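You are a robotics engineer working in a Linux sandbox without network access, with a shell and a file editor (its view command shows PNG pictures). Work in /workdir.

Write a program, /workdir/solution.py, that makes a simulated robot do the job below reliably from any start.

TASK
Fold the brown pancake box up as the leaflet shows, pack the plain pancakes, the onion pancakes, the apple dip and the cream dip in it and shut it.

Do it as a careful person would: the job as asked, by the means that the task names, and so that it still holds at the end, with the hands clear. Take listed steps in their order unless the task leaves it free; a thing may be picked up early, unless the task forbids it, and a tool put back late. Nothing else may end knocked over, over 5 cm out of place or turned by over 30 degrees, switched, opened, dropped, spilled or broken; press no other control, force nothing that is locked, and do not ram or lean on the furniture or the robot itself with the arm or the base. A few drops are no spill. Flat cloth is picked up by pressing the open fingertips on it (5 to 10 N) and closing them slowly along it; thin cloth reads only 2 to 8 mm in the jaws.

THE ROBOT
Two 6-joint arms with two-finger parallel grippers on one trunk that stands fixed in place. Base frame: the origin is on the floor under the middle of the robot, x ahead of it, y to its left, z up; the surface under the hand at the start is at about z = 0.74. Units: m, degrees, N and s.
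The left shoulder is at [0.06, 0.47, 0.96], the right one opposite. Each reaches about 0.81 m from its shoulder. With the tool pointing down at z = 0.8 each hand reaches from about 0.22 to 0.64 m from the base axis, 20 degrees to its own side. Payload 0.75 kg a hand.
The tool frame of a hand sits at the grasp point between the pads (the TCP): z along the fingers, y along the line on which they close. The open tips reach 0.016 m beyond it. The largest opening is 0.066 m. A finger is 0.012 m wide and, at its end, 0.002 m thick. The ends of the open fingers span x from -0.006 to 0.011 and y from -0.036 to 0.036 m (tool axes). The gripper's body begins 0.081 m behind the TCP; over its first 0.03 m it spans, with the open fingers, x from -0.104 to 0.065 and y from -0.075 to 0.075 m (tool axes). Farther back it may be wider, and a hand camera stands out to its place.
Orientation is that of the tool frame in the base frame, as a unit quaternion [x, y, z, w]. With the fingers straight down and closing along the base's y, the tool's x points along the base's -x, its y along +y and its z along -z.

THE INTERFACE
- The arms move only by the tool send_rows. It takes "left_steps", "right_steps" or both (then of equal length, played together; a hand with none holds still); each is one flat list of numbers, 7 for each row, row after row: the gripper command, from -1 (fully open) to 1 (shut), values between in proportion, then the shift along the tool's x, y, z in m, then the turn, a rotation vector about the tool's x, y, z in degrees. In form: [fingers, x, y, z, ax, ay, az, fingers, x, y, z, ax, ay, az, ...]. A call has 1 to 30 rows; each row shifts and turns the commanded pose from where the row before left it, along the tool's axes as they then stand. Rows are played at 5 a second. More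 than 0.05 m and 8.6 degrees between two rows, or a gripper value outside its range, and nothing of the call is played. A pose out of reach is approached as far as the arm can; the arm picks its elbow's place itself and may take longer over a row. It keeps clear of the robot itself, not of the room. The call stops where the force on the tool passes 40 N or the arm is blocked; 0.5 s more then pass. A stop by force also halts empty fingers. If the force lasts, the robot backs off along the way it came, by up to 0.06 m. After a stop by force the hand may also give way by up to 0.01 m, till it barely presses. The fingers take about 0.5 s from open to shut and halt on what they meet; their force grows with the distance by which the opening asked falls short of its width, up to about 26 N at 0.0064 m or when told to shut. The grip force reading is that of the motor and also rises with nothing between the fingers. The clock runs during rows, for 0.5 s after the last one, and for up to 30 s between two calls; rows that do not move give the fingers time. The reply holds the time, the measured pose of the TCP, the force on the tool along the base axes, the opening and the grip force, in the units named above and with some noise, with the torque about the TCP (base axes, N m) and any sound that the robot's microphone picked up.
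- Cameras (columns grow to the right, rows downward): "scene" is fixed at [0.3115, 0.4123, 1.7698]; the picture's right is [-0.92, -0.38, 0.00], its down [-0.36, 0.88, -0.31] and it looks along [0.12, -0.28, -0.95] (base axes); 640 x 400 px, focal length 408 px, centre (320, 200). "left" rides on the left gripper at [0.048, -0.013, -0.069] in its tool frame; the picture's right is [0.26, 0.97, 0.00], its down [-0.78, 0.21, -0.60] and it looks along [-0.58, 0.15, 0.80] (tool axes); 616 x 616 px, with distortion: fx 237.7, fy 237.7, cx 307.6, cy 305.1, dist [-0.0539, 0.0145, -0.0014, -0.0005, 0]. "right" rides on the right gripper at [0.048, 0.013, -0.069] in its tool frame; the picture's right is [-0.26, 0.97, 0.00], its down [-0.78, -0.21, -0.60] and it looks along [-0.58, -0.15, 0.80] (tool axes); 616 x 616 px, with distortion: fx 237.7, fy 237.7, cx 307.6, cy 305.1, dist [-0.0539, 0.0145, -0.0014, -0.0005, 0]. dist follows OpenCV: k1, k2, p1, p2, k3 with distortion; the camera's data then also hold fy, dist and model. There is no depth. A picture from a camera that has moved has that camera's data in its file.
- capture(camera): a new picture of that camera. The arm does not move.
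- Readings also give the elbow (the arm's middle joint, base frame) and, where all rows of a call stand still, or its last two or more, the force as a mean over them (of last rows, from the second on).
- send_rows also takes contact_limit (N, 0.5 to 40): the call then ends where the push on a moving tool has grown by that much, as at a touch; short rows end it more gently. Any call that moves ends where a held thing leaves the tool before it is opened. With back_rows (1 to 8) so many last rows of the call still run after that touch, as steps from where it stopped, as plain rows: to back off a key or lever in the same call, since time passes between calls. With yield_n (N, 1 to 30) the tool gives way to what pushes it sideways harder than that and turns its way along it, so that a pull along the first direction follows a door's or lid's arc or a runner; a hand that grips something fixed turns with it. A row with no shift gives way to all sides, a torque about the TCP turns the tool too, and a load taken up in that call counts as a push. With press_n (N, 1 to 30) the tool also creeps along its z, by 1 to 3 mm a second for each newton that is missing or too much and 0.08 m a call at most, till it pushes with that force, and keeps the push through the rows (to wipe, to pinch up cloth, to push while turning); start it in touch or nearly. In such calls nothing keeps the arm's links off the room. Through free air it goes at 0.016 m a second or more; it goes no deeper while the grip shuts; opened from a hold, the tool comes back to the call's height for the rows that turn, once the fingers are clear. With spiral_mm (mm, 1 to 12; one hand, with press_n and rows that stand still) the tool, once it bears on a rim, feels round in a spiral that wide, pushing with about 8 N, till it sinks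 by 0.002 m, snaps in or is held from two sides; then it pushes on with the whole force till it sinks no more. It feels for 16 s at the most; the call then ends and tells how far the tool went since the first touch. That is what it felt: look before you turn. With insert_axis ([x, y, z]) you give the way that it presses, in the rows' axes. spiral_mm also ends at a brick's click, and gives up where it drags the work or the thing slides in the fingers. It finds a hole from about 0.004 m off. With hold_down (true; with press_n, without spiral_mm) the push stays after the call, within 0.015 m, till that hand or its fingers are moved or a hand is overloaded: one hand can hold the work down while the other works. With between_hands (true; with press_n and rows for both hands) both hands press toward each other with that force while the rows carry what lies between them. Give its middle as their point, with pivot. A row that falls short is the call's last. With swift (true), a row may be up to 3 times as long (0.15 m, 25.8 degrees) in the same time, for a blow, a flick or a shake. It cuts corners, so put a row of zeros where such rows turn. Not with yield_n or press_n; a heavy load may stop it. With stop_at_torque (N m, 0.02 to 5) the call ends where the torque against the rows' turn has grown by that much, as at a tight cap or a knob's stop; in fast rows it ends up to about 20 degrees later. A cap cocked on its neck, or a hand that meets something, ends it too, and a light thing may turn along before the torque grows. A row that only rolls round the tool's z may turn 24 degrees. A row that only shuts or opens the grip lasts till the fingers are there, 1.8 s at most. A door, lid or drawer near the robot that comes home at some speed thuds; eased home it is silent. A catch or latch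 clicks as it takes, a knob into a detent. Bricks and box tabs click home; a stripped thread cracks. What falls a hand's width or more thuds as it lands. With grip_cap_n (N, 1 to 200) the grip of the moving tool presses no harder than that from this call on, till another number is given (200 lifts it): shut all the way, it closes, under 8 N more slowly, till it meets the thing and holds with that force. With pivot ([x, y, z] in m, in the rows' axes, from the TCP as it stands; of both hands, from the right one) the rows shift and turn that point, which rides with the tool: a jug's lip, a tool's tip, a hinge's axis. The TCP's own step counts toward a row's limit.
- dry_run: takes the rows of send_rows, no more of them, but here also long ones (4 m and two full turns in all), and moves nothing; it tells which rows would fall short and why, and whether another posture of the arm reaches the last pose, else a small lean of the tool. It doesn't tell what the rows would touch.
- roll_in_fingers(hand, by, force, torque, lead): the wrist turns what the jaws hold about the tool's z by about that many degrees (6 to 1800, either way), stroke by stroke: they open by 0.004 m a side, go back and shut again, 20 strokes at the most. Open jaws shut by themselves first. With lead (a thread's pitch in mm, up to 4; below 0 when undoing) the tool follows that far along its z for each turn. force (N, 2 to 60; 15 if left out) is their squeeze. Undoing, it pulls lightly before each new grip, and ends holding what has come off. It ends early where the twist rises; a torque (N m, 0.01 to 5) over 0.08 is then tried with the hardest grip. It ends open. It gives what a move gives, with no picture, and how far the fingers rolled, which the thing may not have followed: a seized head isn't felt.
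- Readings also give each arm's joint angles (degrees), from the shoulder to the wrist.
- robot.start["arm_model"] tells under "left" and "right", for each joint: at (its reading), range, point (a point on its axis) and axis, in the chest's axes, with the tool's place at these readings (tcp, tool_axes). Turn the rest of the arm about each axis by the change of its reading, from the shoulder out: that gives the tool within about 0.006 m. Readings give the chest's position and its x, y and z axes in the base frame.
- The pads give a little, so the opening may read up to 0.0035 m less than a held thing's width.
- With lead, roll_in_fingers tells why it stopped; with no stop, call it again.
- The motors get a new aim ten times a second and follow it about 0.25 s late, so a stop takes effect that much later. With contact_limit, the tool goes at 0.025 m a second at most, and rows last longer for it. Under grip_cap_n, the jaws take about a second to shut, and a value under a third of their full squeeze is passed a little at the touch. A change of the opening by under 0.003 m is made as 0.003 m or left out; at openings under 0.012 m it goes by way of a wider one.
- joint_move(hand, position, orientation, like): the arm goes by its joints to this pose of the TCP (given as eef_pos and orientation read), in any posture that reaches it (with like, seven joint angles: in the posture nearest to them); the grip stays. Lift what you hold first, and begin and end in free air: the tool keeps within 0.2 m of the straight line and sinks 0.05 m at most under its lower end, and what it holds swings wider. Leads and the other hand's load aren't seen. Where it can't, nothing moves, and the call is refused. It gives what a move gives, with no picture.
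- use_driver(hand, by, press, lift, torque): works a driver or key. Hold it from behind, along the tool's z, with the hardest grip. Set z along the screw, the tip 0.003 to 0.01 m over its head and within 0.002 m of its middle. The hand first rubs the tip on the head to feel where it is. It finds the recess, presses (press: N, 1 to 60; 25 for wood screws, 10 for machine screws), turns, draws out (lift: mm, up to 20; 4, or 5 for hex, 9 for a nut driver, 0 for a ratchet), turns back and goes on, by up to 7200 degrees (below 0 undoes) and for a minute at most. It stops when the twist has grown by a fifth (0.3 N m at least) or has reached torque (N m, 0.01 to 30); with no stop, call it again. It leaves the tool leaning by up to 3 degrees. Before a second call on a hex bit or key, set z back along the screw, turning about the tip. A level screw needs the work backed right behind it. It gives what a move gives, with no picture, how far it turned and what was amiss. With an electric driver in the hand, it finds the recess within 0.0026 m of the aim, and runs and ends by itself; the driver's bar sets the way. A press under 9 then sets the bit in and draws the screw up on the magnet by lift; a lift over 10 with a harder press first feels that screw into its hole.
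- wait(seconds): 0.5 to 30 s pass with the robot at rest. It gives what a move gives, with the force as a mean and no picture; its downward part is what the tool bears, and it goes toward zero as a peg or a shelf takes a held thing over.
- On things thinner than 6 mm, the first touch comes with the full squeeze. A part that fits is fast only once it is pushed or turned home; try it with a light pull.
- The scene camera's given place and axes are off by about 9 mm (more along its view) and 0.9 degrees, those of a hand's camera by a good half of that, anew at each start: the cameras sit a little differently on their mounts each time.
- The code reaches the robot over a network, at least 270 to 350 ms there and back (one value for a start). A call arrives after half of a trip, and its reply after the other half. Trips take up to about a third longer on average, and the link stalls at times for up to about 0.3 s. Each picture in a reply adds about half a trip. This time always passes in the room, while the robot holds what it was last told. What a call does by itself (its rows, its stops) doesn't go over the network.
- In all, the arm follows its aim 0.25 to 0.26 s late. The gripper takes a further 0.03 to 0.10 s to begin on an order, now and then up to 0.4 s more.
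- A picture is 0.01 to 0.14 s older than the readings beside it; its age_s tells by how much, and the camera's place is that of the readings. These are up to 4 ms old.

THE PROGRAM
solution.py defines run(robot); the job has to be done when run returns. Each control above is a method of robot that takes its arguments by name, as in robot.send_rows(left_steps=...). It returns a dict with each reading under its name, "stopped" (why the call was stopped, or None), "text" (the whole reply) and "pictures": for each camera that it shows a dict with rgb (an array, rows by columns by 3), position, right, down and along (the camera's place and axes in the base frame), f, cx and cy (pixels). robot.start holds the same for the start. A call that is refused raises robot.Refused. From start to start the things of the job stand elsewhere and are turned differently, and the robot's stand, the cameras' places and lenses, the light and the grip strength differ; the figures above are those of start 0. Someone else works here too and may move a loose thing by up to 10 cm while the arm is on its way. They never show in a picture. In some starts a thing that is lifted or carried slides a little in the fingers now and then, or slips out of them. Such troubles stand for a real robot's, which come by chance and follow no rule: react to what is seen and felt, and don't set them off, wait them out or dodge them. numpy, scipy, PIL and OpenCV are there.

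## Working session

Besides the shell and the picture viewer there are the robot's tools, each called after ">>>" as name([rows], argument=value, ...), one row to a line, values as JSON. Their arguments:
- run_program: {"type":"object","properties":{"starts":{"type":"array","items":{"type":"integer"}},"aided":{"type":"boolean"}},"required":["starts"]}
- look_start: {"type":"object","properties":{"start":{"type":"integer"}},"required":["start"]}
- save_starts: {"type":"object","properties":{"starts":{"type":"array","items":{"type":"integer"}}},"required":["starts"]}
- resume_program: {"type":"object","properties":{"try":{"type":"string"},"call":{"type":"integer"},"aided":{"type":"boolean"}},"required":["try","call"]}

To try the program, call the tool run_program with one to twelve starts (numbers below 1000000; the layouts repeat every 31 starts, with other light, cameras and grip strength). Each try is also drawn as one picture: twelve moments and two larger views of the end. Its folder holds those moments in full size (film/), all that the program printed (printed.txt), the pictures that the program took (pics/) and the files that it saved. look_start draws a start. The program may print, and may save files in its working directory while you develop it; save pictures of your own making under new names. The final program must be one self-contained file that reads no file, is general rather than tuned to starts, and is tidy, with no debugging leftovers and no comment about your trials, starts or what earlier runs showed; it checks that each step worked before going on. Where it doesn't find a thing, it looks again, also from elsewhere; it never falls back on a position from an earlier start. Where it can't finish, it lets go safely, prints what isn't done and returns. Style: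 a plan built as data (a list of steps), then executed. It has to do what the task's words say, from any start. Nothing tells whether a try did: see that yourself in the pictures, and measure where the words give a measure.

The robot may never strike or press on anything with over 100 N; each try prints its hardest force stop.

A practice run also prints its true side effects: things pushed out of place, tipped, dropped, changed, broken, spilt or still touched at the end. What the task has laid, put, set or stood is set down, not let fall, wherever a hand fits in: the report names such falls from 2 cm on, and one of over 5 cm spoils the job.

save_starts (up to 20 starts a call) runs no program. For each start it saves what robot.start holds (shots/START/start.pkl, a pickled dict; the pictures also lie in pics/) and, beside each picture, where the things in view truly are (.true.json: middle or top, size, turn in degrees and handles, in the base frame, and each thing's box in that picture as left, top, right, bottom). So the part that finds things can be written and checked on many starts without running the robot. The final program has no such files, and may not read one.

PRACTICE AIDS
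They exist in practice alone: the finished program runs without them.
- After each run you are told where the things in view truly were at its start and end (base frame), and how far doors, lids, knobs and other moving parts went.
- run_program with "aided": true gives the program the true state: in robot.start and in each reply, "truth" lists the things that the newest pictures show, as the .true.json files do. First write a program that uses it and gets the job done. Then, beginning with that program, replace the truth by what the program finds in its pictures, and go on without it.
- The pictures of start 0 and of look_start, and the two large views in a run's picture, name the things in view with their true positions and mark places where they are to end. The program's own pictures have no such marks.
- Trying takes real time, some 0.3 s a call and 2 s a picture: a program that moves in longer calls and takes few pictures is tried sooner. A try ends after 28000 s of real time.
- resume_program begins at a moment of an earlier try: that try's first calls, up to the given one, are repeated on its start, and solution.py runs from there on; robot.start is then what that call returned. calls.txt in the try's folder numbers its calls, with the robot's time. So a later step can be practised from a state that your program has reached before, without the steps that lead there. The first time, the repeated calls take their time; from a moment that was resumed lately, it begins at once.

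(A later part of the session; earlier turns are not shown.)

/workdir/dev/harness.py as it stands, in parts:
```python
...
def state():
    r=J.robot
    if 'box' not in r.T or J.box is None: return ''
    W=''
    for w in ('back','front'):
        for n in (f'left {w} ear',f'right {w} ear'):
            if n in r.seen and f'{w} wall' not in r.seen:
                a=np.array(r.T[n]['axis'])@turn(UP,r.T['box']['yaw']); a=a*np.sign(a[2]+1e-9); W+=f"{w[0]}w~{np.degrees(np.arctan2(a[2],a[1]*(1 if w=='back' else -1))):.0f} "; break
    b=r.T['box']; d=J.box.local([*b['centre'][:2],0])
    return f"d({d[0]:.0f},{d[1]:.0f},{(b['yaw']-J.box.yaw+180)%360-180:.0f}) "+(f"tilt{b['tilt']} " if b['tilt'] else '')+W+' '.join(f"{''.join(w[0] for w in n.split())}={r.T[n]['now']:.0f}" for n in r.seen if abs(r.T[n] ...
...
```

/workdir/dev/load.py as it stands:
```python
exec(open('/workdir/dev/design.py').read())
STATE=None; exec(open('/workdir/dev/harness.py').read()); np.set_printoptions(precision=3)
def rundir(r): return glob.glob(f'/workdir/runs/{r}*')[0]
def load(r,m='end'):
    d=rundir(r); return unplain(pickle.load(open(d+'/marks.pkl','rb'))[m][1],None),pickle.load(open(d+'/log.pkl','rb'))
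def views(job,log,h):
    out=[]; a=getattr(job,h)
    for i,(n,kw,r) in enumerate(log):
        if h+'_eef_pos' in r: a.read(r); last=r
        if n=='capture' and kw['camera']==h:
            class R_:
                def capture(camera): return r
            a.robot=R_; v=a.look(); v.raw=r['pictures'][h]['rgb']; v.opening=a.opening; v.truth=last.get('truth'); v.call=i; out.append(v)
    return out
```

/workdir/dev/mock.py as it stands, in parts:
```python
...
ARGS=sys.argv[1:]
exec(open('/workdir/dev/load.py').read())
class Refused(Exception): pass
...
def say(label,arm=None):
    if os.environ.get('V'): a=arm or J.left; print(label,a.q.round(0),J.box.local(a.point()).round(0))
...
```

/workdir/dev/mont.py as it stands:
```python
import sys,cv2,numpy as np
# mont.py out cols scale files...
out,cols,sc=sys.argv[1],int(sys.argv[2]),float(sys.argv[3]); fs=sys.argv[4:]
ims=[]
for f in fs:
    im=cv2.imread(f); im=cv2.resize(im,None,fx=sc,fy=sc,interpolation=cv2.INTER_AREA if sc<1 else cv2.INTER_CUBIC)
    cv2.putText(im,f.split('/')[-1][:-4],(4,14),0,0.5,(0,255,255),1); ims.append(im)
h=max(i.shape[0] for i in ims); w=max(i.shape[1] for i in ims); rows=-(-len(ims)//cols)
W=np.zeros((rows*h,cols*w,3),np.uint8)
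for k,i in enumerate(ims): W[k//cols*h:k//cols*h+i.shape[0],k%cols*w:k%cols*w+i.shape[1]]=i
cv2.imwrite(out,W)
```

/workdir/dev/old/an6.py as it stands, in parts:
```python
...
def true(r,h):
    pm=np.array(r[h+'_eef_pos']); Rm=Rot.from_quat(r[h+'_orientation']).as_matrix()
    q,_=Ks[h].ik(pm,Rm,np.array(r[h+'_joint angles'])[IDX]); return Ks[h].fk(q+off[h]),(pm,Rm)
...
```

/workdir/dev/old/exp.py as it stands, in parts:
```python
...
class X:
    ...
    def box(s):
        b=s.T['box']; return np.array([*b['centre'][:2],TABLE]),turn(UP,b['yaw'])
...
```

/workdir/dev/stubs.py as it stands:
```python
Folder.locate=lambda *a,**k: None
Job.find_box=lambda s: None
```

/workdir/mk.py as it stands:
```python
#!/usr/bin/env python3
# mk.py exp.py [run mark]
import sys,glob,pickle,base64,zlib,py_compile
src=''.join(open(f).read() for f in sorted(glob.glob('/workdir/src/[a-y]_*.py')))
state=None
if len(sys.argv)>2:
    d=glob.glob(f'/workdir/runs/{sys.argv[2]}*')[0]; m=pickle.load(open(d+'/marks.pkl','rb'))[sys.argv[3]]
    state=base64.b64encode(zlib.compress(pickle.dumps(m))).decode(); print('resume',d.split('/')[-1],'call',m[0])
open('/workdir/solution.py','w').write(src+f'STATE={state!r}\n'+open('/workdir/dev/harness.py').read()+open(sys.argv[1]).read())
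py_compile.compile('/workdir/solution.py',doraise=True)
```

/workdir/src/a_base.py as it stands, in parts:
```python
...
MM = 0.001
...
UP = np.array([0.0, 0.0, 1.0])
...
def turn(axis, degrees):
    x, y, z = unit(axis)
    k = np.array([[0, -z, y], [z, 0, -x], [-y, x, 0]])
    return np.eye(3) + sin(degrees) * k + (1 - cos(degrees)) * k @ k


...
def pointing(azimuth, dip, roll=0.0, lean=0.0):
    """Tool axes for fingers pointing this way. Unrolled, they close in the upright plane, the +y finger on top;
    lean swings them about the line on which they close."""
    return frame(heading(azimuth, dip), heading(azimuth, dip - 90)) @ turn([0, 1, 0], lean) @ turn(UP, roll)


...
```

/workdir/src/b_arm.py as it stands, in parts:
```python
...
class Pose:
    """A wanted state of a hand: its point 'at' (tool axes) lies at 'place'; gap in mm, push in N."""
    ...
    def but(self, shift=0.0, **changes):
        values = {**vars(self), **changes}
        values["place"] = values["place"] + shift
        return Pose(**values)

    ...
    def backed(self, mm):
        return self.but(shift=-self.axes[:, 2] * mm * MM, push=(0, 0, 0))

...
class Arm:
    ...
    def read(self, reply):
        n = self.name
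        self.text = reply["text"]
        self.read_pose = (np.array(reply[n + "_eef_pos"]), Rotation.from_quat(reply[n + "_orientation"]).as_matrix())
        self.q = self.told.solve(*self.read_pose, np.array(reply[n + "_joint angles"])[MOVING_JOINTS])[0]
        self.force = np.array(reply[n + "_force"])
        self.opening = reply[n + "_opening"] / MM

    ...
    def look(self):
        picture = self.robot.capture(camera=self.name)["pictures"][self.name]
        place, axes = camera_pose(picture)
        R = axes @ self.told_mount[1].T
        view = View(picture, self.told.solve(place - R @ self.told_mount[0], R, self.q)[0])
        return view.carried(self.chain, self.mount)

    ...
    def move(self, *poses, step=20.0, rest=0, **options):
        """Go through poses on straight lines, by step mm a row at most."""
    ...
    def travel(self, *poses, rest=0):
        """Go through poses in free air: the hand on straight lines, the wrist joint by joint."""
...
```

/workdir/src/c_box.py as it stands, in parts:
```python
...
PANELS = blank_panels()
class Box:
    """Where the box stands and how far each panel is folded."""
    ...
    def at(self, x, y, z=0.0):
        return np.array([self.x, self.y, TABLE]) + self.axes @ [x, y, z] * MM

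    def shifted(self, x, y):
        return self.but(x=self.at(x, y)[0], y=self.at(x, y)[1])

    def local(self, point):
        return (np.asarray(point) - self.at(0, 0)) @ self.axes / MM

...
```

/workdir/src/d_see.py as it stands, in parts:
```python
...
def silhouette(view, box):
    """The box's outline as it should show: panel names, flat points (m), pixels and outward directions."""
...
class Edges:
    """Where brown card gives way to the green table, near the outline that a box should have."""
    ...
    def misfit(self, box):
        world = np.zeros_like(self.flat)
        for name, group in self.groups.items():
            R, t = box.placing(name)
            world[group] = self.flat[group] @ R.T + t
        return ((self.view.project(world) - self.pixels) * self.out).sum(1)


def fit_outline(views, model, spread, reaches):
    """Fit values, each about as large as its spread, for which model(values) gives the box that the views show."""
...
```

>>> resume_program(try="039_start13", call=150, aided=true)

```text
start 13: the program ran to its end; ended at 481 s after 21 calls; force stops 0; side effects: cake box right inner is still touched; picture: runs/040_start13/film.png
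truly, at the start (base frame, m): brown pancake box middle [0.341, 0.166, 0.741], turned -86.0 degrees; plain pancakes middle [0.478, -0.209, 0.757], turned 86.0 degrees; brown pancake box inside top [0.345, 0.166, 0.743], turned -86.0 degrees; onion pancakes middle [0.578, -0.133, 0.757], turned 86.0 degrees; apple dip middle [0.483, -0.127, 0.757], turned 86.0 degrees; cream dip middle [0.573, -0.215, 0.757], turned 86.0 degrees; brown pancake box right front ear middle [0.251, 0.028, 0.741], turned to -0.0 degrees (shut 90.0, open 0.0); brown pancake box front wall middle [0.241, 0.159, 0.741], turned to 0.0 degrees (shut 90.0, open 0.0); brown pancake box right outer wall middle [0.35, 0.031, 0.741], turned to 0.0 degrees (shut 90.0, open 0.0); brown pancake box right wall top middle [0.352, -0.004, 0.741], turned to 0.0 degrees (shut 90.0, open 0.0); small red tray middle [0.528, -0.171, 0.746], turned 86.0 degrees; brown pancake box right inner wall middle [0.355, -0.038, 0.741], turned to 0.0 degrees (shut 90.0, open 0.0); brown pancake box right back ear middle [0.449, 0.042, 0.741], turned to 0.0 degrees (shut 90.0, open 0.0); brown pancake box back wall middle [0.441, 0.172, 0.741], turned to -0.0 degrees (shut 90.0, open 0.0); brown pancake box left front ear middle [0.233, 0.29, 0.741], turned to -0.0 degrees (shut 90.0, open 0.0); brown pancake box left outer wall middle [0.332, 0.3, 0.741], turned to 0.0 degrees (shut 90.0, open 0.0)
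truly, at the end (base frame, m): brown pancake box middle [0.412, 0.285, 0.741], turned -87.0 degrees; plain pancakes middle [0.478, -0.209, 0.757], turned 86.0 degrees; brown pancake box inside top [0.416, 0.285, 0.743], turned -87.0 degrees; onion pancakes middle [0.578, -0.133, 0.757], turned 86.0 degrees; apple dip middle [0.483, -0.127, 0.757], turned 86.0 degrees; cream dip middle [0.573, -0.215, 0.757], turned 86.0 degrees; brown pancake box right inner wall middle [0.423, 0.081, 0.741], turned to 0.0 degrees (shut 90.0, open 0.0); brown pancake box right wall top middle [0.421, 0.115, 0.742], turned to -0.0 degrees (shut 90.0, open 0.0); brown pancake box right outer wall middle [0.419, 0.15, 0.742], turned to 0.0 degrees (shut 90.0, open 0.0); brown pancake box left wall top middle [0.406, 0.385, 0.805], turned to 76.3 degrees (shut 90.0, open 0.0); brown pancake box right front ear middle [0.347, 0.15, 0.772], turned to -1.0 degrees (shut 90.0, open 0.0); brown pancake box left front ear middle [0.366, 0.383, 0.774], turned to 89.6 degrees (shut 90.0, open 0.0); brown pancake box left inner wall middle [0.406, 0.381, 0.775], turned to 102.9 degrees (shut 90.0, open 0.0); brown pancake box left outer wall middle [0.406, 0.388, 0.773], turned to 89.7 degrees (shut 90.0, open 0.0); brown pancake box left lid wing middle [0.485, 0.405, 0.873], turned to 1.5 degrees (shut 90.0, open 0.0); brown pancake box right back ear middle [0.496, 0.159, 0.771], turned to -9.5 degrees (shut 90.0, open 0.0)
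truly, parts that move: brown pancake box right front ear turns from 90 (shut) to 0 (open) degrees: -0 at the start, -1 to -0 on the way, -1 at the end; brown pancake box front wall turns from 90 (shut) to 0 (open) degrees: 0 at the start, 0 to 86.5 on the way, 85 at the end; brown pancake box right outer wall turns from 90 (shut) to 0 (open) degrees: 0 at the start, 0 to 2 on the way, 0 at the end; brown pancake box right wall top turns from 90 (shut) to 0 (open) degrees: 0 at the start, -0.2 to 3 on the way, -0 at the end; brown pancake box right inner wall turns from 90 (shut) to 0 (open) degrees: 0 at the start, 0 to 2.6 on the way, 0 at the end; brown pancake box right back ear turns from 90 (shut) to 0 (open) degrees: 0 at the start, -9.5 to 0 on the way, -9.5 at the end; brown pancake box back wall turns from 90 (shut) to 0 (open) degrees: -0 at the start, -0 to 85.2 on the way, 85.2 at the end; brown pancake box left front ear turns from 90 (shut) to 0 (open) degrees: -0 at the start, -1 to 162.2 on the way, 89.6 at the end
d(5,9,1) bw~84 lwt=63 liw=41 lfe=90 low=90 lbe=90 fw=84
#154 roll (-57, 43, 90) l(-56,-20,41) e(0.6,0.0,-1.8) F(-4,-6,4) op48.2 | d(5,9,1) bw~84 liw=51 lwt=72 lfe=90 low=90 lbe=90 fw=84
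#155 roll (-66, 31, 101) l(-63,-20,30) e(2.7,0.2,-1.5) F(-3,-6,4) op45.2 | d(5,9,1) bw~84 liw=58 lwt=81 lfe=90 low=90 lbe=90 fw=84
#156 STOP stopped in row 3 (left hand): the held thing left the tool; the commanded pose is now the measured one
#157 roll (-76, 25, 108) l(-74,-19,27) e(2.2,1.1,1.7) F(4,5,-8) op39.9 | d(5,10,1) tilt1 bw~85 liw=65 lfe=90 lwt=87 low=89 lbe=90 fw=85
== rolled #157 t=458 d(5,10,1) tilt1 bw~85 liw=65 lfe=90 lwt=87 low=89 lbe=90 fw=85
#158 close (-83, 27.3, 108) l(-80,-18,31) e(2.8,2.1,3.8) F(6,7,-6) op32.1 | d(5,10,1) tilt1 bw~85 liw=68 lfe=90 lwt=91 low=89 lbe=90 fw=85
#159 STOP stopped in row 3 (left hand): the held thing left the tool; the commanded pose is now the measured one
#160 close (-89, 29.2, 108) l(-87,-18,33) e(2.0,2.0,4.0) F(-4,-6,2) op25.8 | d(4,10,1) tilt1 bw~85 lwt=86 liw=79 lfe=90 low=89 lbe=90 fw=85
#161 close (-95, 31.2, 108) l(-92,-16,35) e(3.3,3.5,3.8) F(4,7,-5) op22.5 | d(2,11,-0) tilt1 bw~85 lwt=79 liw=88 lfe=91 low=90 lbe=91 fw=85
#162 squeezed l(-92,-16,35) e(2.8,4.1,4.2) F(4,7,-4) op22.1 | d(2,12,-0) tilt1 bw~85 lwt=78 liw=89 lfe=91 low=90 lbe=91 fw=85
== squeezed #162 t=466 d(2,12,-0) tilt1 bw~85 lwt=78 liw=89 lfe=91 low=90 lbe=91 fw=85
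#163 down 0 l(-93,-17,33) e(1.9,2.6,3.6) F(-2,-3,8) op22.3 | d(1,11,-0) bw~85 lwt=78 liw=89 lfe=91 low=90 lbe=91 fw=85
#164 down 1 l(-93,-17,32) e(1.8,2.8,5.3) F(1,1,18) op22.3 | d(1,11,-0) bw~85 lwt=78 liw=89 lfe=91 low=90 lbe=91 fw=85
#165 down 2 l(-93,-17,31) e(1.8,3.0,5.4) F(-2,-7,22) op23.0 | d(1,11,-0) bw~85 lwt=78 liw=90 lfe=91 low=90 lbe=91 fw=85
== down #166 t=471 d(1,11,-0) bw~85 lwt=78 liw=90 lfe=91 low=90 lbe=91 fw=85
#167 hard l(-95,-17,28) e(0.1,2.5,3.2) F(-1,-2,20) op15.3 | d(4,9,-0) bw~85 liw=106 lfe=90 lwt=74 low=90 lbe=90 fw=85
#168 down l(-95,-17,28) e(-0.0,2.7,5.8) F(-3,-8,28) op15.3 | d(4,9,-0) bw~85 liw=106 lfe=90 low=90 lwt=75 lbe=90 fw=85
#169 open l(-94,-15,29) e(1.1,5.3,6.7) F(-3,-2,-3) op26.0 | d(4,10,-0) bw~85 liw=103 lwt=76 low=90 lfe=90 lbe=90 fw=85
#170 open l(-94,-14,29) e(1.1,6.0,7.1) F(-1,-1,-2) op40.0 | d(4,10,-0) bw~85 liw=103 lwt=76 low=90 lfe=90 lbe=90 fw=85
#171 off l(-76,-29,118) e(1.0,1.4,2.6) F(1,1,-7) op40.0 | d(4,10,-0) bw~85 fw~85 lwt=76 lfe=90 liw=103 low=90 rbe=-10
== end #171 t=480 d(4,10,-0) bw~85 fw~85 lwt=76 lfe=90 liw=103 low=90 rbe=-10
```

```bash
cd /workdir; grep -n NOTE runs/040_start13/printed.txt; python3 - <<'E'
import pickle
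L=pickle.load(open('runs/040_start13/log.pkl','rb'))
print(L[17][2]['text']); print({k for l in L for k in l[2]})
E
ls runs/040_start13/pics runs/040_start13/film
```

```text
clock: 473.0
left_eef_pos: [0.3799, 0.3778, 0.7858]
left_orientation: [-0.014, 0.988, 0.129, 0.085]
left_force: [-1.6, 0.6, 19.8]
left_mean force: [-4.84, 1.64, 20.95]
left_moment: [-0.33, 0.46, 0.18]
left_opening: 0.0153
left_grasp_force: 20.0
left_joint angles: [26.7, 18.8, 0.0, 127.2, -31.1, 36.2, 53.8]
left_elbow: [0.1969, 0.4011, 1.225]
right_eef_pos: [0.4127, 0.0754, 0.7578]
right_orientation: [0.706, 0.653, 0.216, -0.168]
right_force: [-0.3, -0.3, 0.1]
right_mean force: [-0.52, -0.48, 0.35]
right_moment: [0.06, 0.04, -0.03]
right_opening: 0.0601
right_grasp_force: 0.0
right_joint angles: [52.8, 58.8, 0.0, 58.3, 24.4, 36.6, 130.8]
right_elbow: [0.2338, -0.2409, 1.064]
left joints allow a turn about the tool's z of: [220.0, -120.0]
chest position: [-0.0003, -0.0, 0.96]
chest axes: [[1.0, 0.0, 0.0003], [0.0, 1.0, 0.0002], [-0.0003, -0.0002, 1.0]]
{'pictures', 'right_elbow', 'clock', 'arm_model', 'left_eef_pos', 'right_grasp_force', 'left_orientation', 'left_mean force', 'right_force', 'left_elbow', 'stopped', 'right_moment', 'chest axes', 'right_joint angles', 'left_grasp_force', 'right_mean force', 'stopped in row 3 (left hand)', 'left_opening', 'right_orientation', 'left_joint angles', 'left_moment', 'text', 'left_force', "left joints allow a turn about the tool's z of", 'right_eef_pos', 'truth', 'taken', 'right_opening', 'chest position'}
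runs/040_start13/film:
00_318s.png
01_340s.png
02_340s.png
03_363s.png
04_382s.png
05_404s.png
06_404s.png
07_426s.png
08_450s.png
09_475s.png
10_475s.png
11_481s.png

runs/040_start13/pics:
205_left.json
205_left.png
```

View /workdir/runs/040_start13/film.png

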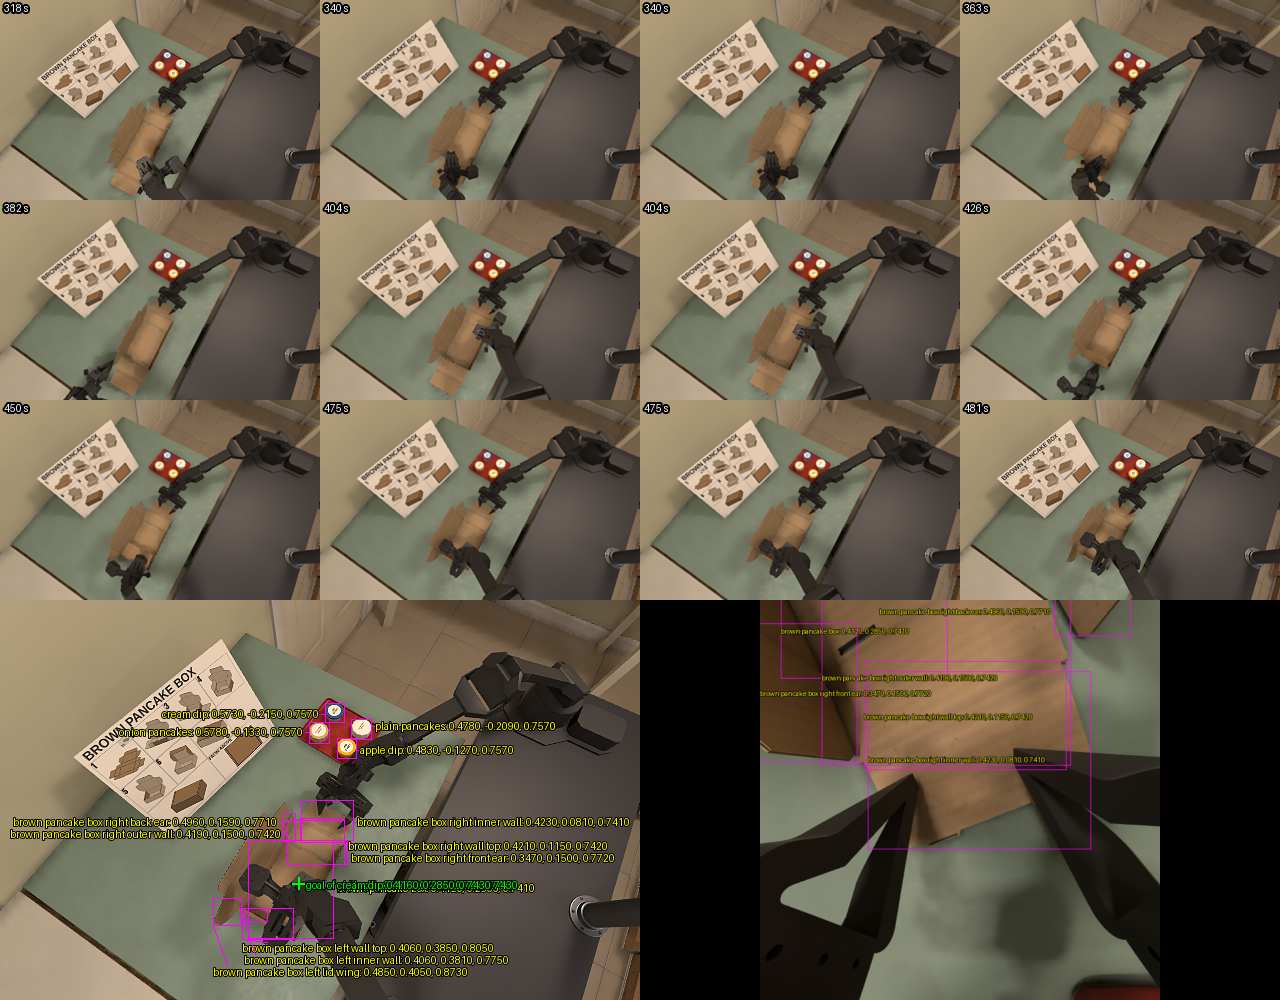

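```bash
cd /workdir; cat > ex/j.py <<'E'
def main(j):
    L=j.left
    P=Pose(j.box.at(-97,-15,70),j.box.pointing(0,90,90),44)
    L.travel(P.backed(45)); L.move(P,step=10,rest=1); say('above')
    for f in (5,10,15,20,25,30):
        L.move(P.but(shift=-UP*0.003,push=-UP*f),step=2,rest=2); say(f'press {f}')
    L.move(P.backed(45),step=10); say('off'); L.look(); say('look')
    j.left.travel(Pose(j.box.at(-20,-30,140),j.box.pointing(150,70,0),66),rest=1); L.look()
E
python3 dev/mock.py ex/j.py 040_start13 end; sed -i 's/pointing(0,90,90)/pointing(0,90,-90)/' ex/j.py;  python3 dev/mock.py ex/j.py 040_start13 end; grep -h "hold " runs/03[0-2]*/printed.txt | head
```

```text
== end calls 12 t 21
== end calls 12 t 19
#67 hold r(206,-21,2) e(0.6,0.5,-0.9) F(3,-1,16) op60.1 | d(6,6,-0) bw=68
#58 hold r(204,-24,2) e(-1.2,-1.7,-0.7) F(4,-4,16) op60.2 | d(6,-2,-2) tilt1 
```

```bash
cd /workdir; python3 - <<'E'
import pickle,numpy as np
for run in ('032','035','039'):
    L=pickle.load(open(f'runs/{run}_start13/log.pkl','rb'))
    print(run,[(i,int(r['right_force'][2]),int(round((r['right_eef_pos'][2]-0.75)*1e4))) for i,(n,kw,r) in enumerate(L) if 'right_force' in r][::2])
E
./mk.py ex/j.py 040 end
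```

```text
032 [(0, 0, 2559), (2, 0, 2559), (4, 0, 2557), (6, 0, 2562), (8, 0, 2563), (11, 0, 2567), (14, 0, 2569), (16, 0, 2570), (18, -1, 2571), (20, 0, 2572), (22, 0, 2573), (24, 6, 117), (26, 17, 71), (28, 17, 71), (30, 18, 71), (32, 17, 71), (35, 17, 71), (37, 17, 71), (39, 16, 70), (41, 17, 70), (44, 17, 71), (46, 18, 70), (48, 17, 69), (50, 17, 70), (53, 17, 70), (55, 16, 70), (57, 18, 69), (59, 18, 69), (61, 18, 70), (64, 16, 70), (66, 17, 70), (68, 16, 70), (70, 17, 70), (72, 17, 70), (74, 17, 70), (76, 16, 70), (78, 17, 70), (81, 16, 70), (83, 17, 70), (85, 17, 70), (87, 21, 70), (89, 20, 72), (91, 20, 72)]
035 [(0, 18, 69), (2, 17, 69), (4, 16, 69), (6, 17, 68), (8, 16, 69), (10, 17, 69), (13, 17, 69), (15, 17, 69), (17, 17, 69), (19, 16, 69), (21, 17, 69), (23, 17, 69), (25, 17, 69), (27, 17, 69), (29, 17, 69), (31, 17, 69), (33, 17, 69), (35, 17, 69), (38, 18, 69), (40, 16, 69), (42, 17, 69), (44, 16, 69), (46, 17, 69), (48, 17, 69), (50, 17, 69), (52, 17, 69), (55, 17, 69), (58, 17, 69), (61, 17, 68), (64, 17, 69)]
039 [(0, 17, 69), (2, 17, 69), (4, 16, 69), (6, 16, 69), (8, 18, 69), (10, 17, 69), (12, 17, 69), (14, 17, 69), (16, 17, 69), (18, 16, 69), (20, 17, 69), (22, 16, 69), (25, 16, 69), (27, 16, 69), (29, 16, 69), (31, 17, 69), (33, 17, 69), (35, 17, 69), (37, 18, 71), (39, 16, 71), (41, 17, 70), (43, 17, 71), (45, 17, 71), (47, 18, 71), (49, 17, 71), (51, 3, 74), (53, 0, 78), (55, 0, 78), (58, 0, 77)]
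resume 040_start13 call 171
```

>>> resume_program(try="040_start13", call=171, aided=true)

```text
start 13: the program ran to its end; ended at 501 s after 12 calls; force stops 0; side effects: cake box right inner is still touched; picture: runs/041_start13/film.png
truly, at the start (base frame, m): brown pancake box middle [0.341, 0.166, 0.741], turned -86.0 degrees; plain pancakes middle [0.478, -0.209, 0.757], turned 86.0 degrees; brown pancake box inside top [0.345, 0.166, 0.743], turned -86.0 degrees; onion pancakes middle [0.578, -0.133, 0.757], turned 86.0 degrees; apple dip middle [0.483, -0.127, 0.757], turned 86.0 degrees; cream dip middle [0.573, -0.215, 0.757], turned 86.0 degrees; brown pancake box right front ear middle [0.251, 0.028, 0.741], turned to -0.0 degrees (shut 90.0, open 0.0); brown pancake box front wall middle [0.241, 0.159, 0.741], turned to 0.0 degrees (shut 90.0, open 0.0); brown pancake box right outer wall middle [0.35, 0.031, 0.741], turned to 0.0 degrees (shut 90.0, open 0.0); brown pancake box right wall top middle [0.352, -0.004, 0.741], turned to 0.0 degrees (shut 90.0, open 0.0); small red tray middle [0.528, -0.171, 0.746], turned 86.0 degrees; brown pancake box right inner wall middle [0.355, -0.038, 0.741], turned to 0.0 degrees (shut 90.0, open 0.0); brown pancake box right back ear middle [0.449, 0.042, 0.741], turned to 0.0 degrees (shut 90.0, open 0.0); brown pancake box back wall middle [0.441, 0.172, 0.741], turned to -0.0 degrees (shut 90.0, open 0.0); brown pancake box left front ear middle [0.233, 0.29, 0.741], turned to -0.0 degrees (shut 90.0, open 0.0); brown pancake box left outer wall middle [0.332, 0.3, 0.741], turned to 0.0 degrees (shut 90.0, open 0.0)
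truly, at the end (base frame, m): brown pancake box middle [0.41, 0.285, 0.742], turned -86.0 degrees; plain pancakes middle [0.478, -0.209, 0.757], turned 86.0 degrees; brown pancake box inside top [0.414, 0.285, 0.743], turned -86.0 degrees; onion pancakes middle [0.578, -0.133, 0.757], turned 86.0 degrees; apple dip middle [0.483, -0.127, 0.757], turned 86.0 degrees; cream dip middle [0.573, -0.215, 0.757], turned 86.0 degrees; brown pancake box right inner wall middle [0.423, 0.081, 0.741], turned to 0.0 degrees (shut 90.0, open 0.0); brown pancake box right wall top middle [0.421, 0.116, 0.742], turned to -0.0 degrees (shut 90.0, open 0.0); brown pancake box right outer wall middle [0.419, 0.151, 0.742], turned to -0.0 degrees (shut 90.0, open 0.0); brown pancake box right front ear middle [0.348, 0.15, 0.772], turned to -1.0 degrees (shut 90.0, open 0.0); brown pancake box lid middle [0.483, 0.29, 0.872], turned to 0.9 degrees (shut 90.0, open 0.0); brown pancake box right back ear middle [0.493, 0.16, 0.772], turned to -9.5 degrees (shut 90.0, open 0.0); brown pancake box tuck flap middle [0.485, 0.29, 0.967], turned to -0.0 degrees (shut 90.0, open 0.0); brown pancake box front wall middle [0.34, 0.281, 0.773], turned to 87.8 degrees (shut 90.0, open 0.0); brown pancake box left wall top middle [0.404, 0.385, 0.805], turned to 88.3 degrees (shut 90.0, open 0.0); brown pancake box left lid wing middle [0.475, 0.405, 0.874], turned to 1.4 degrees (shut 90.0, open 0.0)
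truly, parts that move: brown pancake box right front ear turns from 90 (shut) to 0 (open) degrees: -0 at the start, -1 to -0 on the way, -1 at the end; brown pancake box front wall turns from 90 (shut) to 0 (open) degrees: 0 at the start, 0 to 87.8 on the way, 87.8 at the end; brown pancake box right outer wall turns from 90 (shut) to 0 (open) degrees: 0 at the start, 0 to 1.2 on the way, -0 at the end; brown pancake box right wall top turns from 90 (shut) to 0 (open) degrees: 0 at the start, -0.2 to 0 on the way, -0 at the end; brown pancake box right inner wall turns from 90 (shut) to 0 (open) degrees: 0 at the start, 0 to 0.2 on the way, 0 at the end; brown pancake box right back ear turns from 90 (shut) to 0 (open) degrees: 0 at the start, -9.5 to 0 on the way, -9.5 at the end; brown pancake box back wall turns from 90 (shut) to 0 (open) degrees: -0 at the start, -0 to -0 on the way, -0 at the end; brown pancake box left front ear turns from 90 (shut) to 0 (open) degrees: -0 at the start, -0 to 91.3 on the way, 89.6 at the end
#173 above l(-95,-10,75) e(1.7,4.8,5.2) F(0,1,4) op44.0 | d(4,10,-0) bw~85 fw~85 lwt=76 liw=103 low=90 lfe=90 lbe=90
#174 press 5 l(-96,-12,69) e(1.0,2.6,2.3) F(0,-2,3) op44.0 | d(4,10,-0) bw~85 fw~85 lwt=76 liw=103 low=90 lfe=90 lbe=90
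#175 press 10 l(-97,-15,66) e(0.3,0.1,-1.1) F(-1,-0,3) op44.1 | d(4,10,-0) bw~85 fw~85 lwt=76 liw=103 low=90 lfe=90 lbe=90
#176 NOTE heard: click, click
#176 press 15 l(-97,-15,65) e(0.4,0.2,-1.6) F(0,-1,8) op44.0 | d(4,10,-0) bw~87 fw~87 lwt=80 liw=99 low=90 lfe=90 lbe=90
#177 press 20 l(-97,-15,65) e(0.1,0.1,-1.7) F(0,1,11) op44.2 | d(4,10,-0) bw~88 fw~88 lwt=80 liw=99 low=90 lfe=90 lbe=90
#178 press 25 l(-97,-15,65) e(0.1,-0.0,-2.1) F(0,-3,16) op44.4 | d(4,10,-0) bw~88 fw~88 lwt=83 liw=96 low=90 lfe=90 lbe=90
#179 press 30 l(-97,-15,64) e(0.3,-0.2,-2.7) F(-1,-4,18) op44.5 | d(4,10,-0) bw~88 fw~88 lwt=88 liw=91 low=90 lfe=90 lbe=90
#180 off l(-95,-13,119) e(1.6,2.3,4.2) F(1,1,-6) op44.0 | d(4,8,1) bw~88 fw~88 lwt=88 liw=91 low=90 lfe=90 lbe=90
#181 look l(-95,-13,119) e(1.6,2.3,4.2) F(1,1,-6) op44.0 | d(4,8,1) bw~88 fw~88 lwt=88 liw=91 low=90 lfe=90 lbe=90
== end #183 t=500 d(4,8,1) bw~88 rbe=-10 fw=88 lwt=88
```

```bash
cd /workdir
cat dev/design.py; cat dev/stubs.py; cat dev/geom.py | head -60; python3 - <<'E'
import json,glob,numpy as np
for n in range(20):
    T={t['name']:t for f in glob.glob(f'/workdir/shots/{n}/pics/*.true.json') for t in (lambda d: d if isinstance(d,list) else d.get('things',d))(json.load(open(f)))}
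    b=T['brown pancake box']; t=T.get('small red tray')
    print(n,b['centre'][:2],b['yaw'],'tray',t and (t['centre'][:2],t['yaw'],t['size']),[ (k[:5],T[k]['centre'][:2]) for k in T if 'box' not in k and 'tray' not in k])
E
```

```text
import glob,pickle,warnings,json,time
warnings.filterwarnings('ignore')
for f in sorted(glob.glob('/workdir/src/[a-x]_*.py')): exec(open(f).read())
exec(open('/workdir/dev/geom.py').read())
np.set_printoptions(precision=3,suppress=True,linewidth=200)
st=pickle.load(open('/workdir/shots/13/start.pkl','rb'))
CH={h:Chain(st['arm_model'][h],np.array(st['chest position'])) for h in HANDS}
def truth(n,cam='scene'): return {t['name']:t for t in json.load(open(f'/workdir/shots/{n}/pics/000_{cam}.true.json'))['things']}
def true_box(n):
    b=truth(n)['brown pancake box']; return Box(*b['centre'][:2],b['yaw'])
STARTS=[true_box(n) for n in range(20)]
Folder.locate=lambda *a,**k: None
Job.find_box=lambda s: None
# offline clearance checks (exec after the sources)
def hand_cloud(name,gap):
    P=[];tag=[]
    for s in (-1,1):
        for z in np.r_[np.arange(16,-50,-4.),-50,-65,-80]:
            k=min(1,(16-z)/66); x0,x1=-2.5-26.5*k,7.5+21.5*k; yi=gap/2+4*k; yo=gap/2+1.5+25.5*k
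            for x in np.linspace(x0,x1,3+int(k*4)):
                for y in (yi,yo): P.append((x,s*y,z)); tag.append('tip' if z>-25 else 'finger')
    def block(x,y,z,t):
        for a in sweep(*x,13):
            for b in sweep(*y,13):
                for c in sweep(*z,14): P.append((a,b,c)); tag.append(t)
    block((-25,25),(-75,75),(-108,-81),'rail'); cy=-13 if name=='left' else 13
    block((40,65),(cy-15,cy+15),(-95,-68),'cam'); block((-104,-60),(-25,25),(-150,-100),'d405'); block((-30,30),(-30,30),(-215,-120),'body')
    return np.array(P)*MM,np.array(tag)
_cl={}
def arm_cloud(chain,name,q,gap):
    k=(name,round(gap/2)*2)
    if k not in _cl: _cl[k]=hand_cloud(name,k[1])
    P,tag=_cl[k]; p,R,pts,ax=chain.links(q); W=P@R.T+p
    u=ax[4]; v=np.cross(ax[3],u)
    F=np.array([pts[4]+(pts[2]-pts[4])*t+0.03*(a*u+b*v) for t in np.linspace(0,1,14) for a,b in ((1,0),(-1,0),(0,1),(0,-1))])
    return np.vstack([W,F]),np.r_[tag,['forearm']*len(F)]
def panel_dist(box,name,W):
    R,t=box.placing(name); L=(W-t)@R/MM; poly=np.array(PANELS[name][3],float); a=poly; b=np.roll(poly,-1,0); e=b-a
    ok=(e**2).sum(1)>1e-9; a,b,e=a[ok],b[ok],e[ok]
    d=L[:,None,:2]-a; tt=np.clip((d*e).sum(2)/(e**2).sum(1),0,1); dist=np.linalg.norm(d-tt[...,None]*e,axis=2).min(1)
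    y=L[:,None,1]; cr=((a[:,1]>y)!=(b[:,1]>y))&(L[:,None,0]<a[:,0]+(y-a[:,1])*e[:,0]/np.where(e[:,1]==0,1e-9,e[:,1]))
    dist[cr.sum(1)%2==1]=0
    return np.hypot(dist,np.maximum(np.abs(L[:,2]-1.5)-1.5,0))
def clear(chain,name,q,gap,box,skip=()):
    W,tag=arm_cloud(chain,name,q,gap); out={}
    for n in PANELS:
        d=panel_dist(box,n,W); d[(tag=='tip')&(n in skip)]=999; i=d.argmin(); out[n]=(d[i],tag[i])
    z=np.where(tag=='tip',9,W[:,2]); i=z.argmin(); out['table']=((z[i]-TABLE)/MM,tag[i])
    g=np.maximum(W[:,0]-0.177,W[:,2]-0.85); i=g.argmin(); out['guard']=(g[i]/MM,tag[i])
    e=np.where(W[:,1]<0.48,0.62+(W[:,2]-TABLE)*0.35-W[:,0],9); i=e.argmin(); out['easel']=(e[i]/MM,tag[i])
    return out
def show(chain,name,poses,boxes,bend=1,skip=(),lim=12,labels=None,quiet=False):
    q=None; worst=999; lines=[]; Q=[]
    for i,(p,b) in enumerate(zip(poses,boxes)):
        q,m=chain.posture(p.tcp,p.axes) if q is None else chain.solve(p.tcp,p.axes,q); Q.append(q)
        c=clear(chain,name,q,p.gap,b,skip) if not quiet else {}
        lines.append(f"{labels[i] if labels is not None else i:>5.0f} q {q.round(0).astype(int)} {'MISS %.3f'%m if m>.002 else ''} "+' '.join(f'{k}:{v[0]:.0f}({v[1]})' for k,v in c.items() if v[0]<lim))
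        if m>.002: worst=-99
    Q=np.array(Q); margin=min(worst,(Q-chain.limits[:,0]).min(),(chain.limits[:,1]-Q).min(),np.abs(Q[:,4]).min(),Q[:,2].min()-20)
    if not quiet: print('\n'.join(lines))
    return margin
0 [0.316, 0.241] -58.0 tray ([0.341, -0.148], 105.0, [0.17, 0.2, 0.012]) [('plain', [0.305, -0.2]), ('onion', [0.377, -0.097]), ('apple', [0.285, -0.121]), ('cream', [0.398, -0.176])]
1 [0.343, 0.303] -124.0 tray ([0.377, -0.099], 27.0, [0.17, 0.2, 0.012]) [('plain', [0.319, -0.074]), ('onion', [0.436, -0.123]), ('apple', [0.392, -0.037]), ('cream', [0.362, -0.16])]
2 [0.328, 0.255] -89.0 tray ([0.433, -0.107], -22.0, [0.17, 0.2, 0.012]) [('plain', [0.412, -0.047]), ('onion', [0.453, -0.167]), ('apple', [0.488, -0.077]), ('cream', [0.377, -0.136])]
3 [0.397, 0.256] -79.0 tray ([0.462, -0.069], -69.0, [0.17, 0.2, 0.012]) [('plain', [0.493, -0.014]), ('onion', [0.432, -0.124]), ('apple', [0.522, -0.091]), ('cream', [0.403, -0.048])]
4 [0.337, 0.255] -106.0 tray ([0.411, -0.179], -168.0, [0.17, 0.2, 0.012]) [('plain', [0.461, -0.217]), ('onion', [0.361, -0.14]), ('apple', [0.38, -0.234]), ('cream', [0.442, -0.123])]
5 [0.386, 0.268] -78.0 tray ([0.495, -0.106], -90.0, [0.17, 0.2, 0.012]) [('plain', [0.543, -0.065]), ('onion', [0.447, -0.147]), ('apple', [0.543, -0.147]), ('cream', [0.447, -0.065])]
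6 [0.304, 0.177] -73.0 tray ([0.424, -0.253], -71.0, [0.17, 0.2, 0.012]) [('plain', [0.456, -0.198]), ('onion', [0.392, -0.307]), ('apple', [0.483, -0.276]), ('cream', [0.365, -0.23])]
7 [0.345, 0.21] -85.0 tray ([0.466, -0.165], -23.0, [0.17, 0.2, 0.012]) [('plain', [0.447, -0.105]), ('onion', [0.485, -0.226]), ('apple', [0.522, -0.137]), ('cream', [0.409, -0.194])]
8 [0.349, 0.262] -79.0 tray ([0.491, -0.084], 75.0, [0.17, 0.2, 0.012]) [('plain', [0.434, -0.111]), ('onion', [0.548, -0.057]), ('apple', [0.455, -0.032]), ('cream', [0.527, -0.136])]
9 [0.449, 0.344] -56.0 tray ([0.528, -0.047], -4.0, [0.17, 0.2, 0.012]) [('plain', [0.49, 0.004]), ('onion', [0.565, -0.098]), ('apple', [0.572, -0.002]), ('cream', [0.483, -0.092])]
10 [0.309, 0.284] -107.0 tray ([0.446, -0.081], -58.0, [0.17, 0.2, 0.012]) [('plain', [0.466, -0.021]), ('onion', [0.427, -0.141]), ('apple', [0.509, -0.09]), ('cream', [0.384, -0.071])]
11 [0.35, 0.166] -55.0 tray ([0.508, -0.212], -71.0, [0.17, 0.2, 0.012]) [('plain', [0.54, -0.158]), ('onion', [0.476, -0.266]), ('apple', [0.566, -0.235]), ('cream', [0.449, -0.189])]
12 [0.397, 0.232] -76.0 tray None [('plain', [0.534, -0.049]), ('onion', [0.597, -0.158]), ('apple', [0.615, -0.064]), ('cream', [0.516, -0.143])]
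13 [0.341, 0.166] -86.0 tray ([0.528, -0.171], 86.0, [0.17, 0.2, 0.012]) [('plain', [0.478, -0.209]), ('onion', [0.578, -0.133]), ('apple', [0.483, -0.127]), ('cream', [0.573, -0.215])]
14 [0.439, 0.222] -56.0 tray ([0.415, -0.107], 82.0, [0.17, 0.2, 0.012]) [('plain', [0.362, -0.141]), ('onion', [0.468, -0.073]), ('apple', [0.373, -0.06]), ('cream', [0.457, -0.154])]
15 [0.382, 0.226] -58.0 tray None [('plain', [0.502, -0.203]), ('onion', [0.446, -0.09]), ('apple', [0.423, -0.183]), ('cream', [0.525, -0.11])]
16 [0.336, 0.235] -92.0 tray None [('plain', [0.506, -0.125]), ('onion', [0.39, -0.073]), ('apple', [0.431, -0.16]), ('cream', [0.465, -0.038])]
17 [0.369, 0.235] -69.0 tray ([0.517, -0.137], 77.0, [0.17, 0.2, 0.012]) [('plain', [0.461, -0.166]), ('onion', [0.573, -0.108]), ('apple', [0.48, -0.086]), ('cream', [0.555, -0.188])]
18 [0.329, 0.253] -112.0 tray ([0.346, -0.116], -81.0, [0.17, 0.2, 0.012]) [('plain', [0.387, -0.068]), ('onion', [0.305, -0.164]), ('apple', [0.4, -0.149]), ('cream', [0.292, -0.083])]
19 [0.376, 0.162] -65.0 tray None [('plain', [0.459, -0.109]), ('onion', [0.404, -0.222]), ('apple', [0.492, -0.184]), ('cream', [0.371, -0.147])]
```

```bash
cd /workdir; cat > dev/t_loc.py <<'E'
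exec(open('/workdir/dev/load.py').read())
def tname(n): return {'tuck':'tuck flap'}.get(n,n).replace('outer','outer wall').replace('inner','inner wall').replace('rim','wall top').replace('wing','lid wing')
def truth_at(log,i,prev={}):
    T=dict(prev)
    for n,kw,r in log[:i+1]:
        S={t['name'].replace('brown pancake box','').strip() or 'box':t for t in r.get('truth',[])}
        T.update(S)
        for w in ('back','front'):
            for e in (f'left {w} ear',f'right {w} ear'):
                if e in S and f'{w} wall' not in S:
                    a=np.array(S[e]['axis'])@turn(UP,T['box']['yaw']); a=a*np.sign(a[2]+1e-9); T[f'{w} wall']={'now':np.degrees(np.arctan2(a[2],a[1]*(1 if w=='back' else -1)))}
    b=T['box']; return Box(*b['centre'][:2],b['yaw'],{n:T.get(tname(n),{}).get('now',0.0) for n in PANELS})
def overlay(v,box,name,reach=6):
    im=cv2.resize(np.clip(v.rgb,0,255).astype(np.uint8)[...,::-1],None,fx=1.5,fy=1.5); e=Edges(v,box,reach); nm,_,px,_=silhouette(v,box)
    for p in px: cv2.circle(im,tuple(np.round((p+.5)*1.5-.5).astype(int)),1,(255,0,0),-1)
    for p,m in zip(e.pixels,e.misfit(box)): cv2.circle(im,tuple(np.round((p+.5)*1.5-.5).astype(int)),1,(0,255,0) if abs(m)<1.5 else (0,0,255),-1)
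    cv2.imwrite(name,im)
def fit(vs,old,panels,spread=8,fs=6):
    def model(x): return old.but({p:old.folds[p]+a for p,a in zip(panels,x[3:])},x=old.x+x[0]*MM,y=old.y+x[1]*MM,yaw=old.yaw+x[2])
    x,doubt,good=fit_outline(vs,model,[spread,spread,spread/2]+[fs]*len(panels),(30,20,12,6,3)); return model(x),doubt,good
if __name__=='__main__':
  for run in sys.argv[1:]:
    job,log=load(run)
    for v in views(job,log,'left'):
        T=truth_at(log,v.call); B=T.shifted(-4.4,-8)
        for panels in ([],[p for p in PANELS if abs(T.folds[p])>4]):
            b,doubt,good=fit([v],B,panels)
            print(run,v.call,'d',b.local(T.at(0,0))[:2].round(1),round(T.yaw-b.yaw,1),'doubt',doubt[:3].round(2),len(good),{''.join(w[0] for w in p.split()):round(b.folds[p]-T.folds[p]) for p in panels})
        overlay(v,b,f'/tmp/o_{run}_{v.call}.png')
E
python3 dev/t_loc.py 035 039 041 2>&1 | tail -40
```

```text
Traceback (most recent call last):
  File "/workdir/dev/t_loc.py", line 22, in <module>
    for run in sys.argv[1:]:
               ^^^
NameError: name 'sys' is not defined. Did you forget to import 'sys'?
```

```bash
cd /workdir; sed -i 's/^import glob,pickle,warnings,json,time/import glob,pickle,warnings,json,time,sys/' dev/design.py; python3 dev/t_loc.py 035 039 041 2>&1 | tail -40; python3 dev/mont.py /tmp/m.png 2 0.75 $(ls /tmp/o_039_*.png | head -1) $(ls /tmp/o_035_*.png | head -1) /tmp/o_041_*.png
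```

```text
035 12 d [5.3 5. ] -0.3 doubt [0.22 0.2  0.09] 122 {}
035 12 d [5.6 8.7] -0.2 doubt [0.22 0.23 0.1 ] 166 {'fw': 4, 'bw': -4, 'li': 1, 'rbe': 0}
035 36 d [5.3 5.7] -1.1 doubt [0.24 0.31 0.12] 130 {}
035 36 d [6.7 9.7] -0.1 doubt [0.23 0.27 0.1 ] 159 {'fw': 4, 'bw': -3, 'lfe': 0, 'lbe': 0, 'li': 3, 'rbe': 0}
035 53 d [6.  5.9] -0.9 doubt [0.28 0.34 0.15] 91 {}
035 53 d [4.4 7.9] -1.5 doubt [0.17 0.35 0.09] 118 {'fw': 2, 'bw': -2, 'lfe': 0, 'lbe': 0, 'lo': -2, 'lr': 0, 'li': 0, 'rbe': 0}
035 56 d [5.4 7.4] -1.2 doubt [0.25 0.13 0.09] 40 {}
035 56 d [5.  7.8] -0.9 doubt [0.15 0.37 0.12] 69 {'fw': 2, 'bw': -1, 'lfe': -1, 'lbe': 0, 'lo': -1, 'lr': 4, 'li': 3, 'rbe': -1}
035 59 d [5.6 8. ] -0.7 doubt [0.16 0.12 0.1 ] 53 {}
035 59 d [4.9 8.1] -0.7 doubt [0.16 0.4  0.12] 60 {'fw': 2, 'bw': 1, 'lfe': -1, 'lbe': 0, 'lo': -1, 'lr': 5, 'li': 3, 'rbe': 0}
035 63 d [5.3 6.3] -0.7 doubt [0.11 0.11 0.09] 63 {}
035 63 d [5.1 7.6] -0.7 doubt [0.13 0.35 0.1 ] 61 {'fw': 2, 'bw': 2, 'lfe': -2, 'lbe': 0, 'lo': 0, 'lr': -2, 'li': 0, 'rbe': 0}
039 24 d [5.4 5. ] -1.0 doubt [0.22 0.28 0.11] 135 {}
039 24 d [5.9 6. ] -0.8 doubt [0.55 0.32 0.18] 133 {'fw': 1, 'bw': -1, 'lfe': -1, 'lbe': 1, 'li': 0, 'rbe': 0}
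039 56 d [5.7 7.3] -0.6 doubt [0.12 0.14 0.12] 69 {}
039 56 d [6.1 7.2] -0.6 doubt [0.11 0.34 0.11] 91 {'fw': 1, 'bw': -7, 'lfe': -2, 'lbe': -5, 'lo': 1, 'lr': -4, 'li': 0, 'rbe': 0}
041 10 d [6.3 5.5] 0.1 doubt [0.19 0.16 0.08] 171 {}
041 10 d [5.9 6. ] 0.0 doubt [0.32 0.19 0.09] 183 {'fw': 1, 'bw': 0, 'lfe': 0, 'lbe': 0, 'lo': -1, 'lr': 0, 'li': 0, 'rbe': 0}
041 12 d [5.4 6. ] 0.1 doubt [0.12 0.18 0.08] 139 {}
041 12 d [5.6 6.1] -0.1 doubt [0.13 0.69 0.1 ] 145 {'fw': 0, 'bw': -1, 'lfe': -2, 'lbe': 0, 'lo': 0, 'lr': -3, 'li': 0, 'rbe': 0}
```

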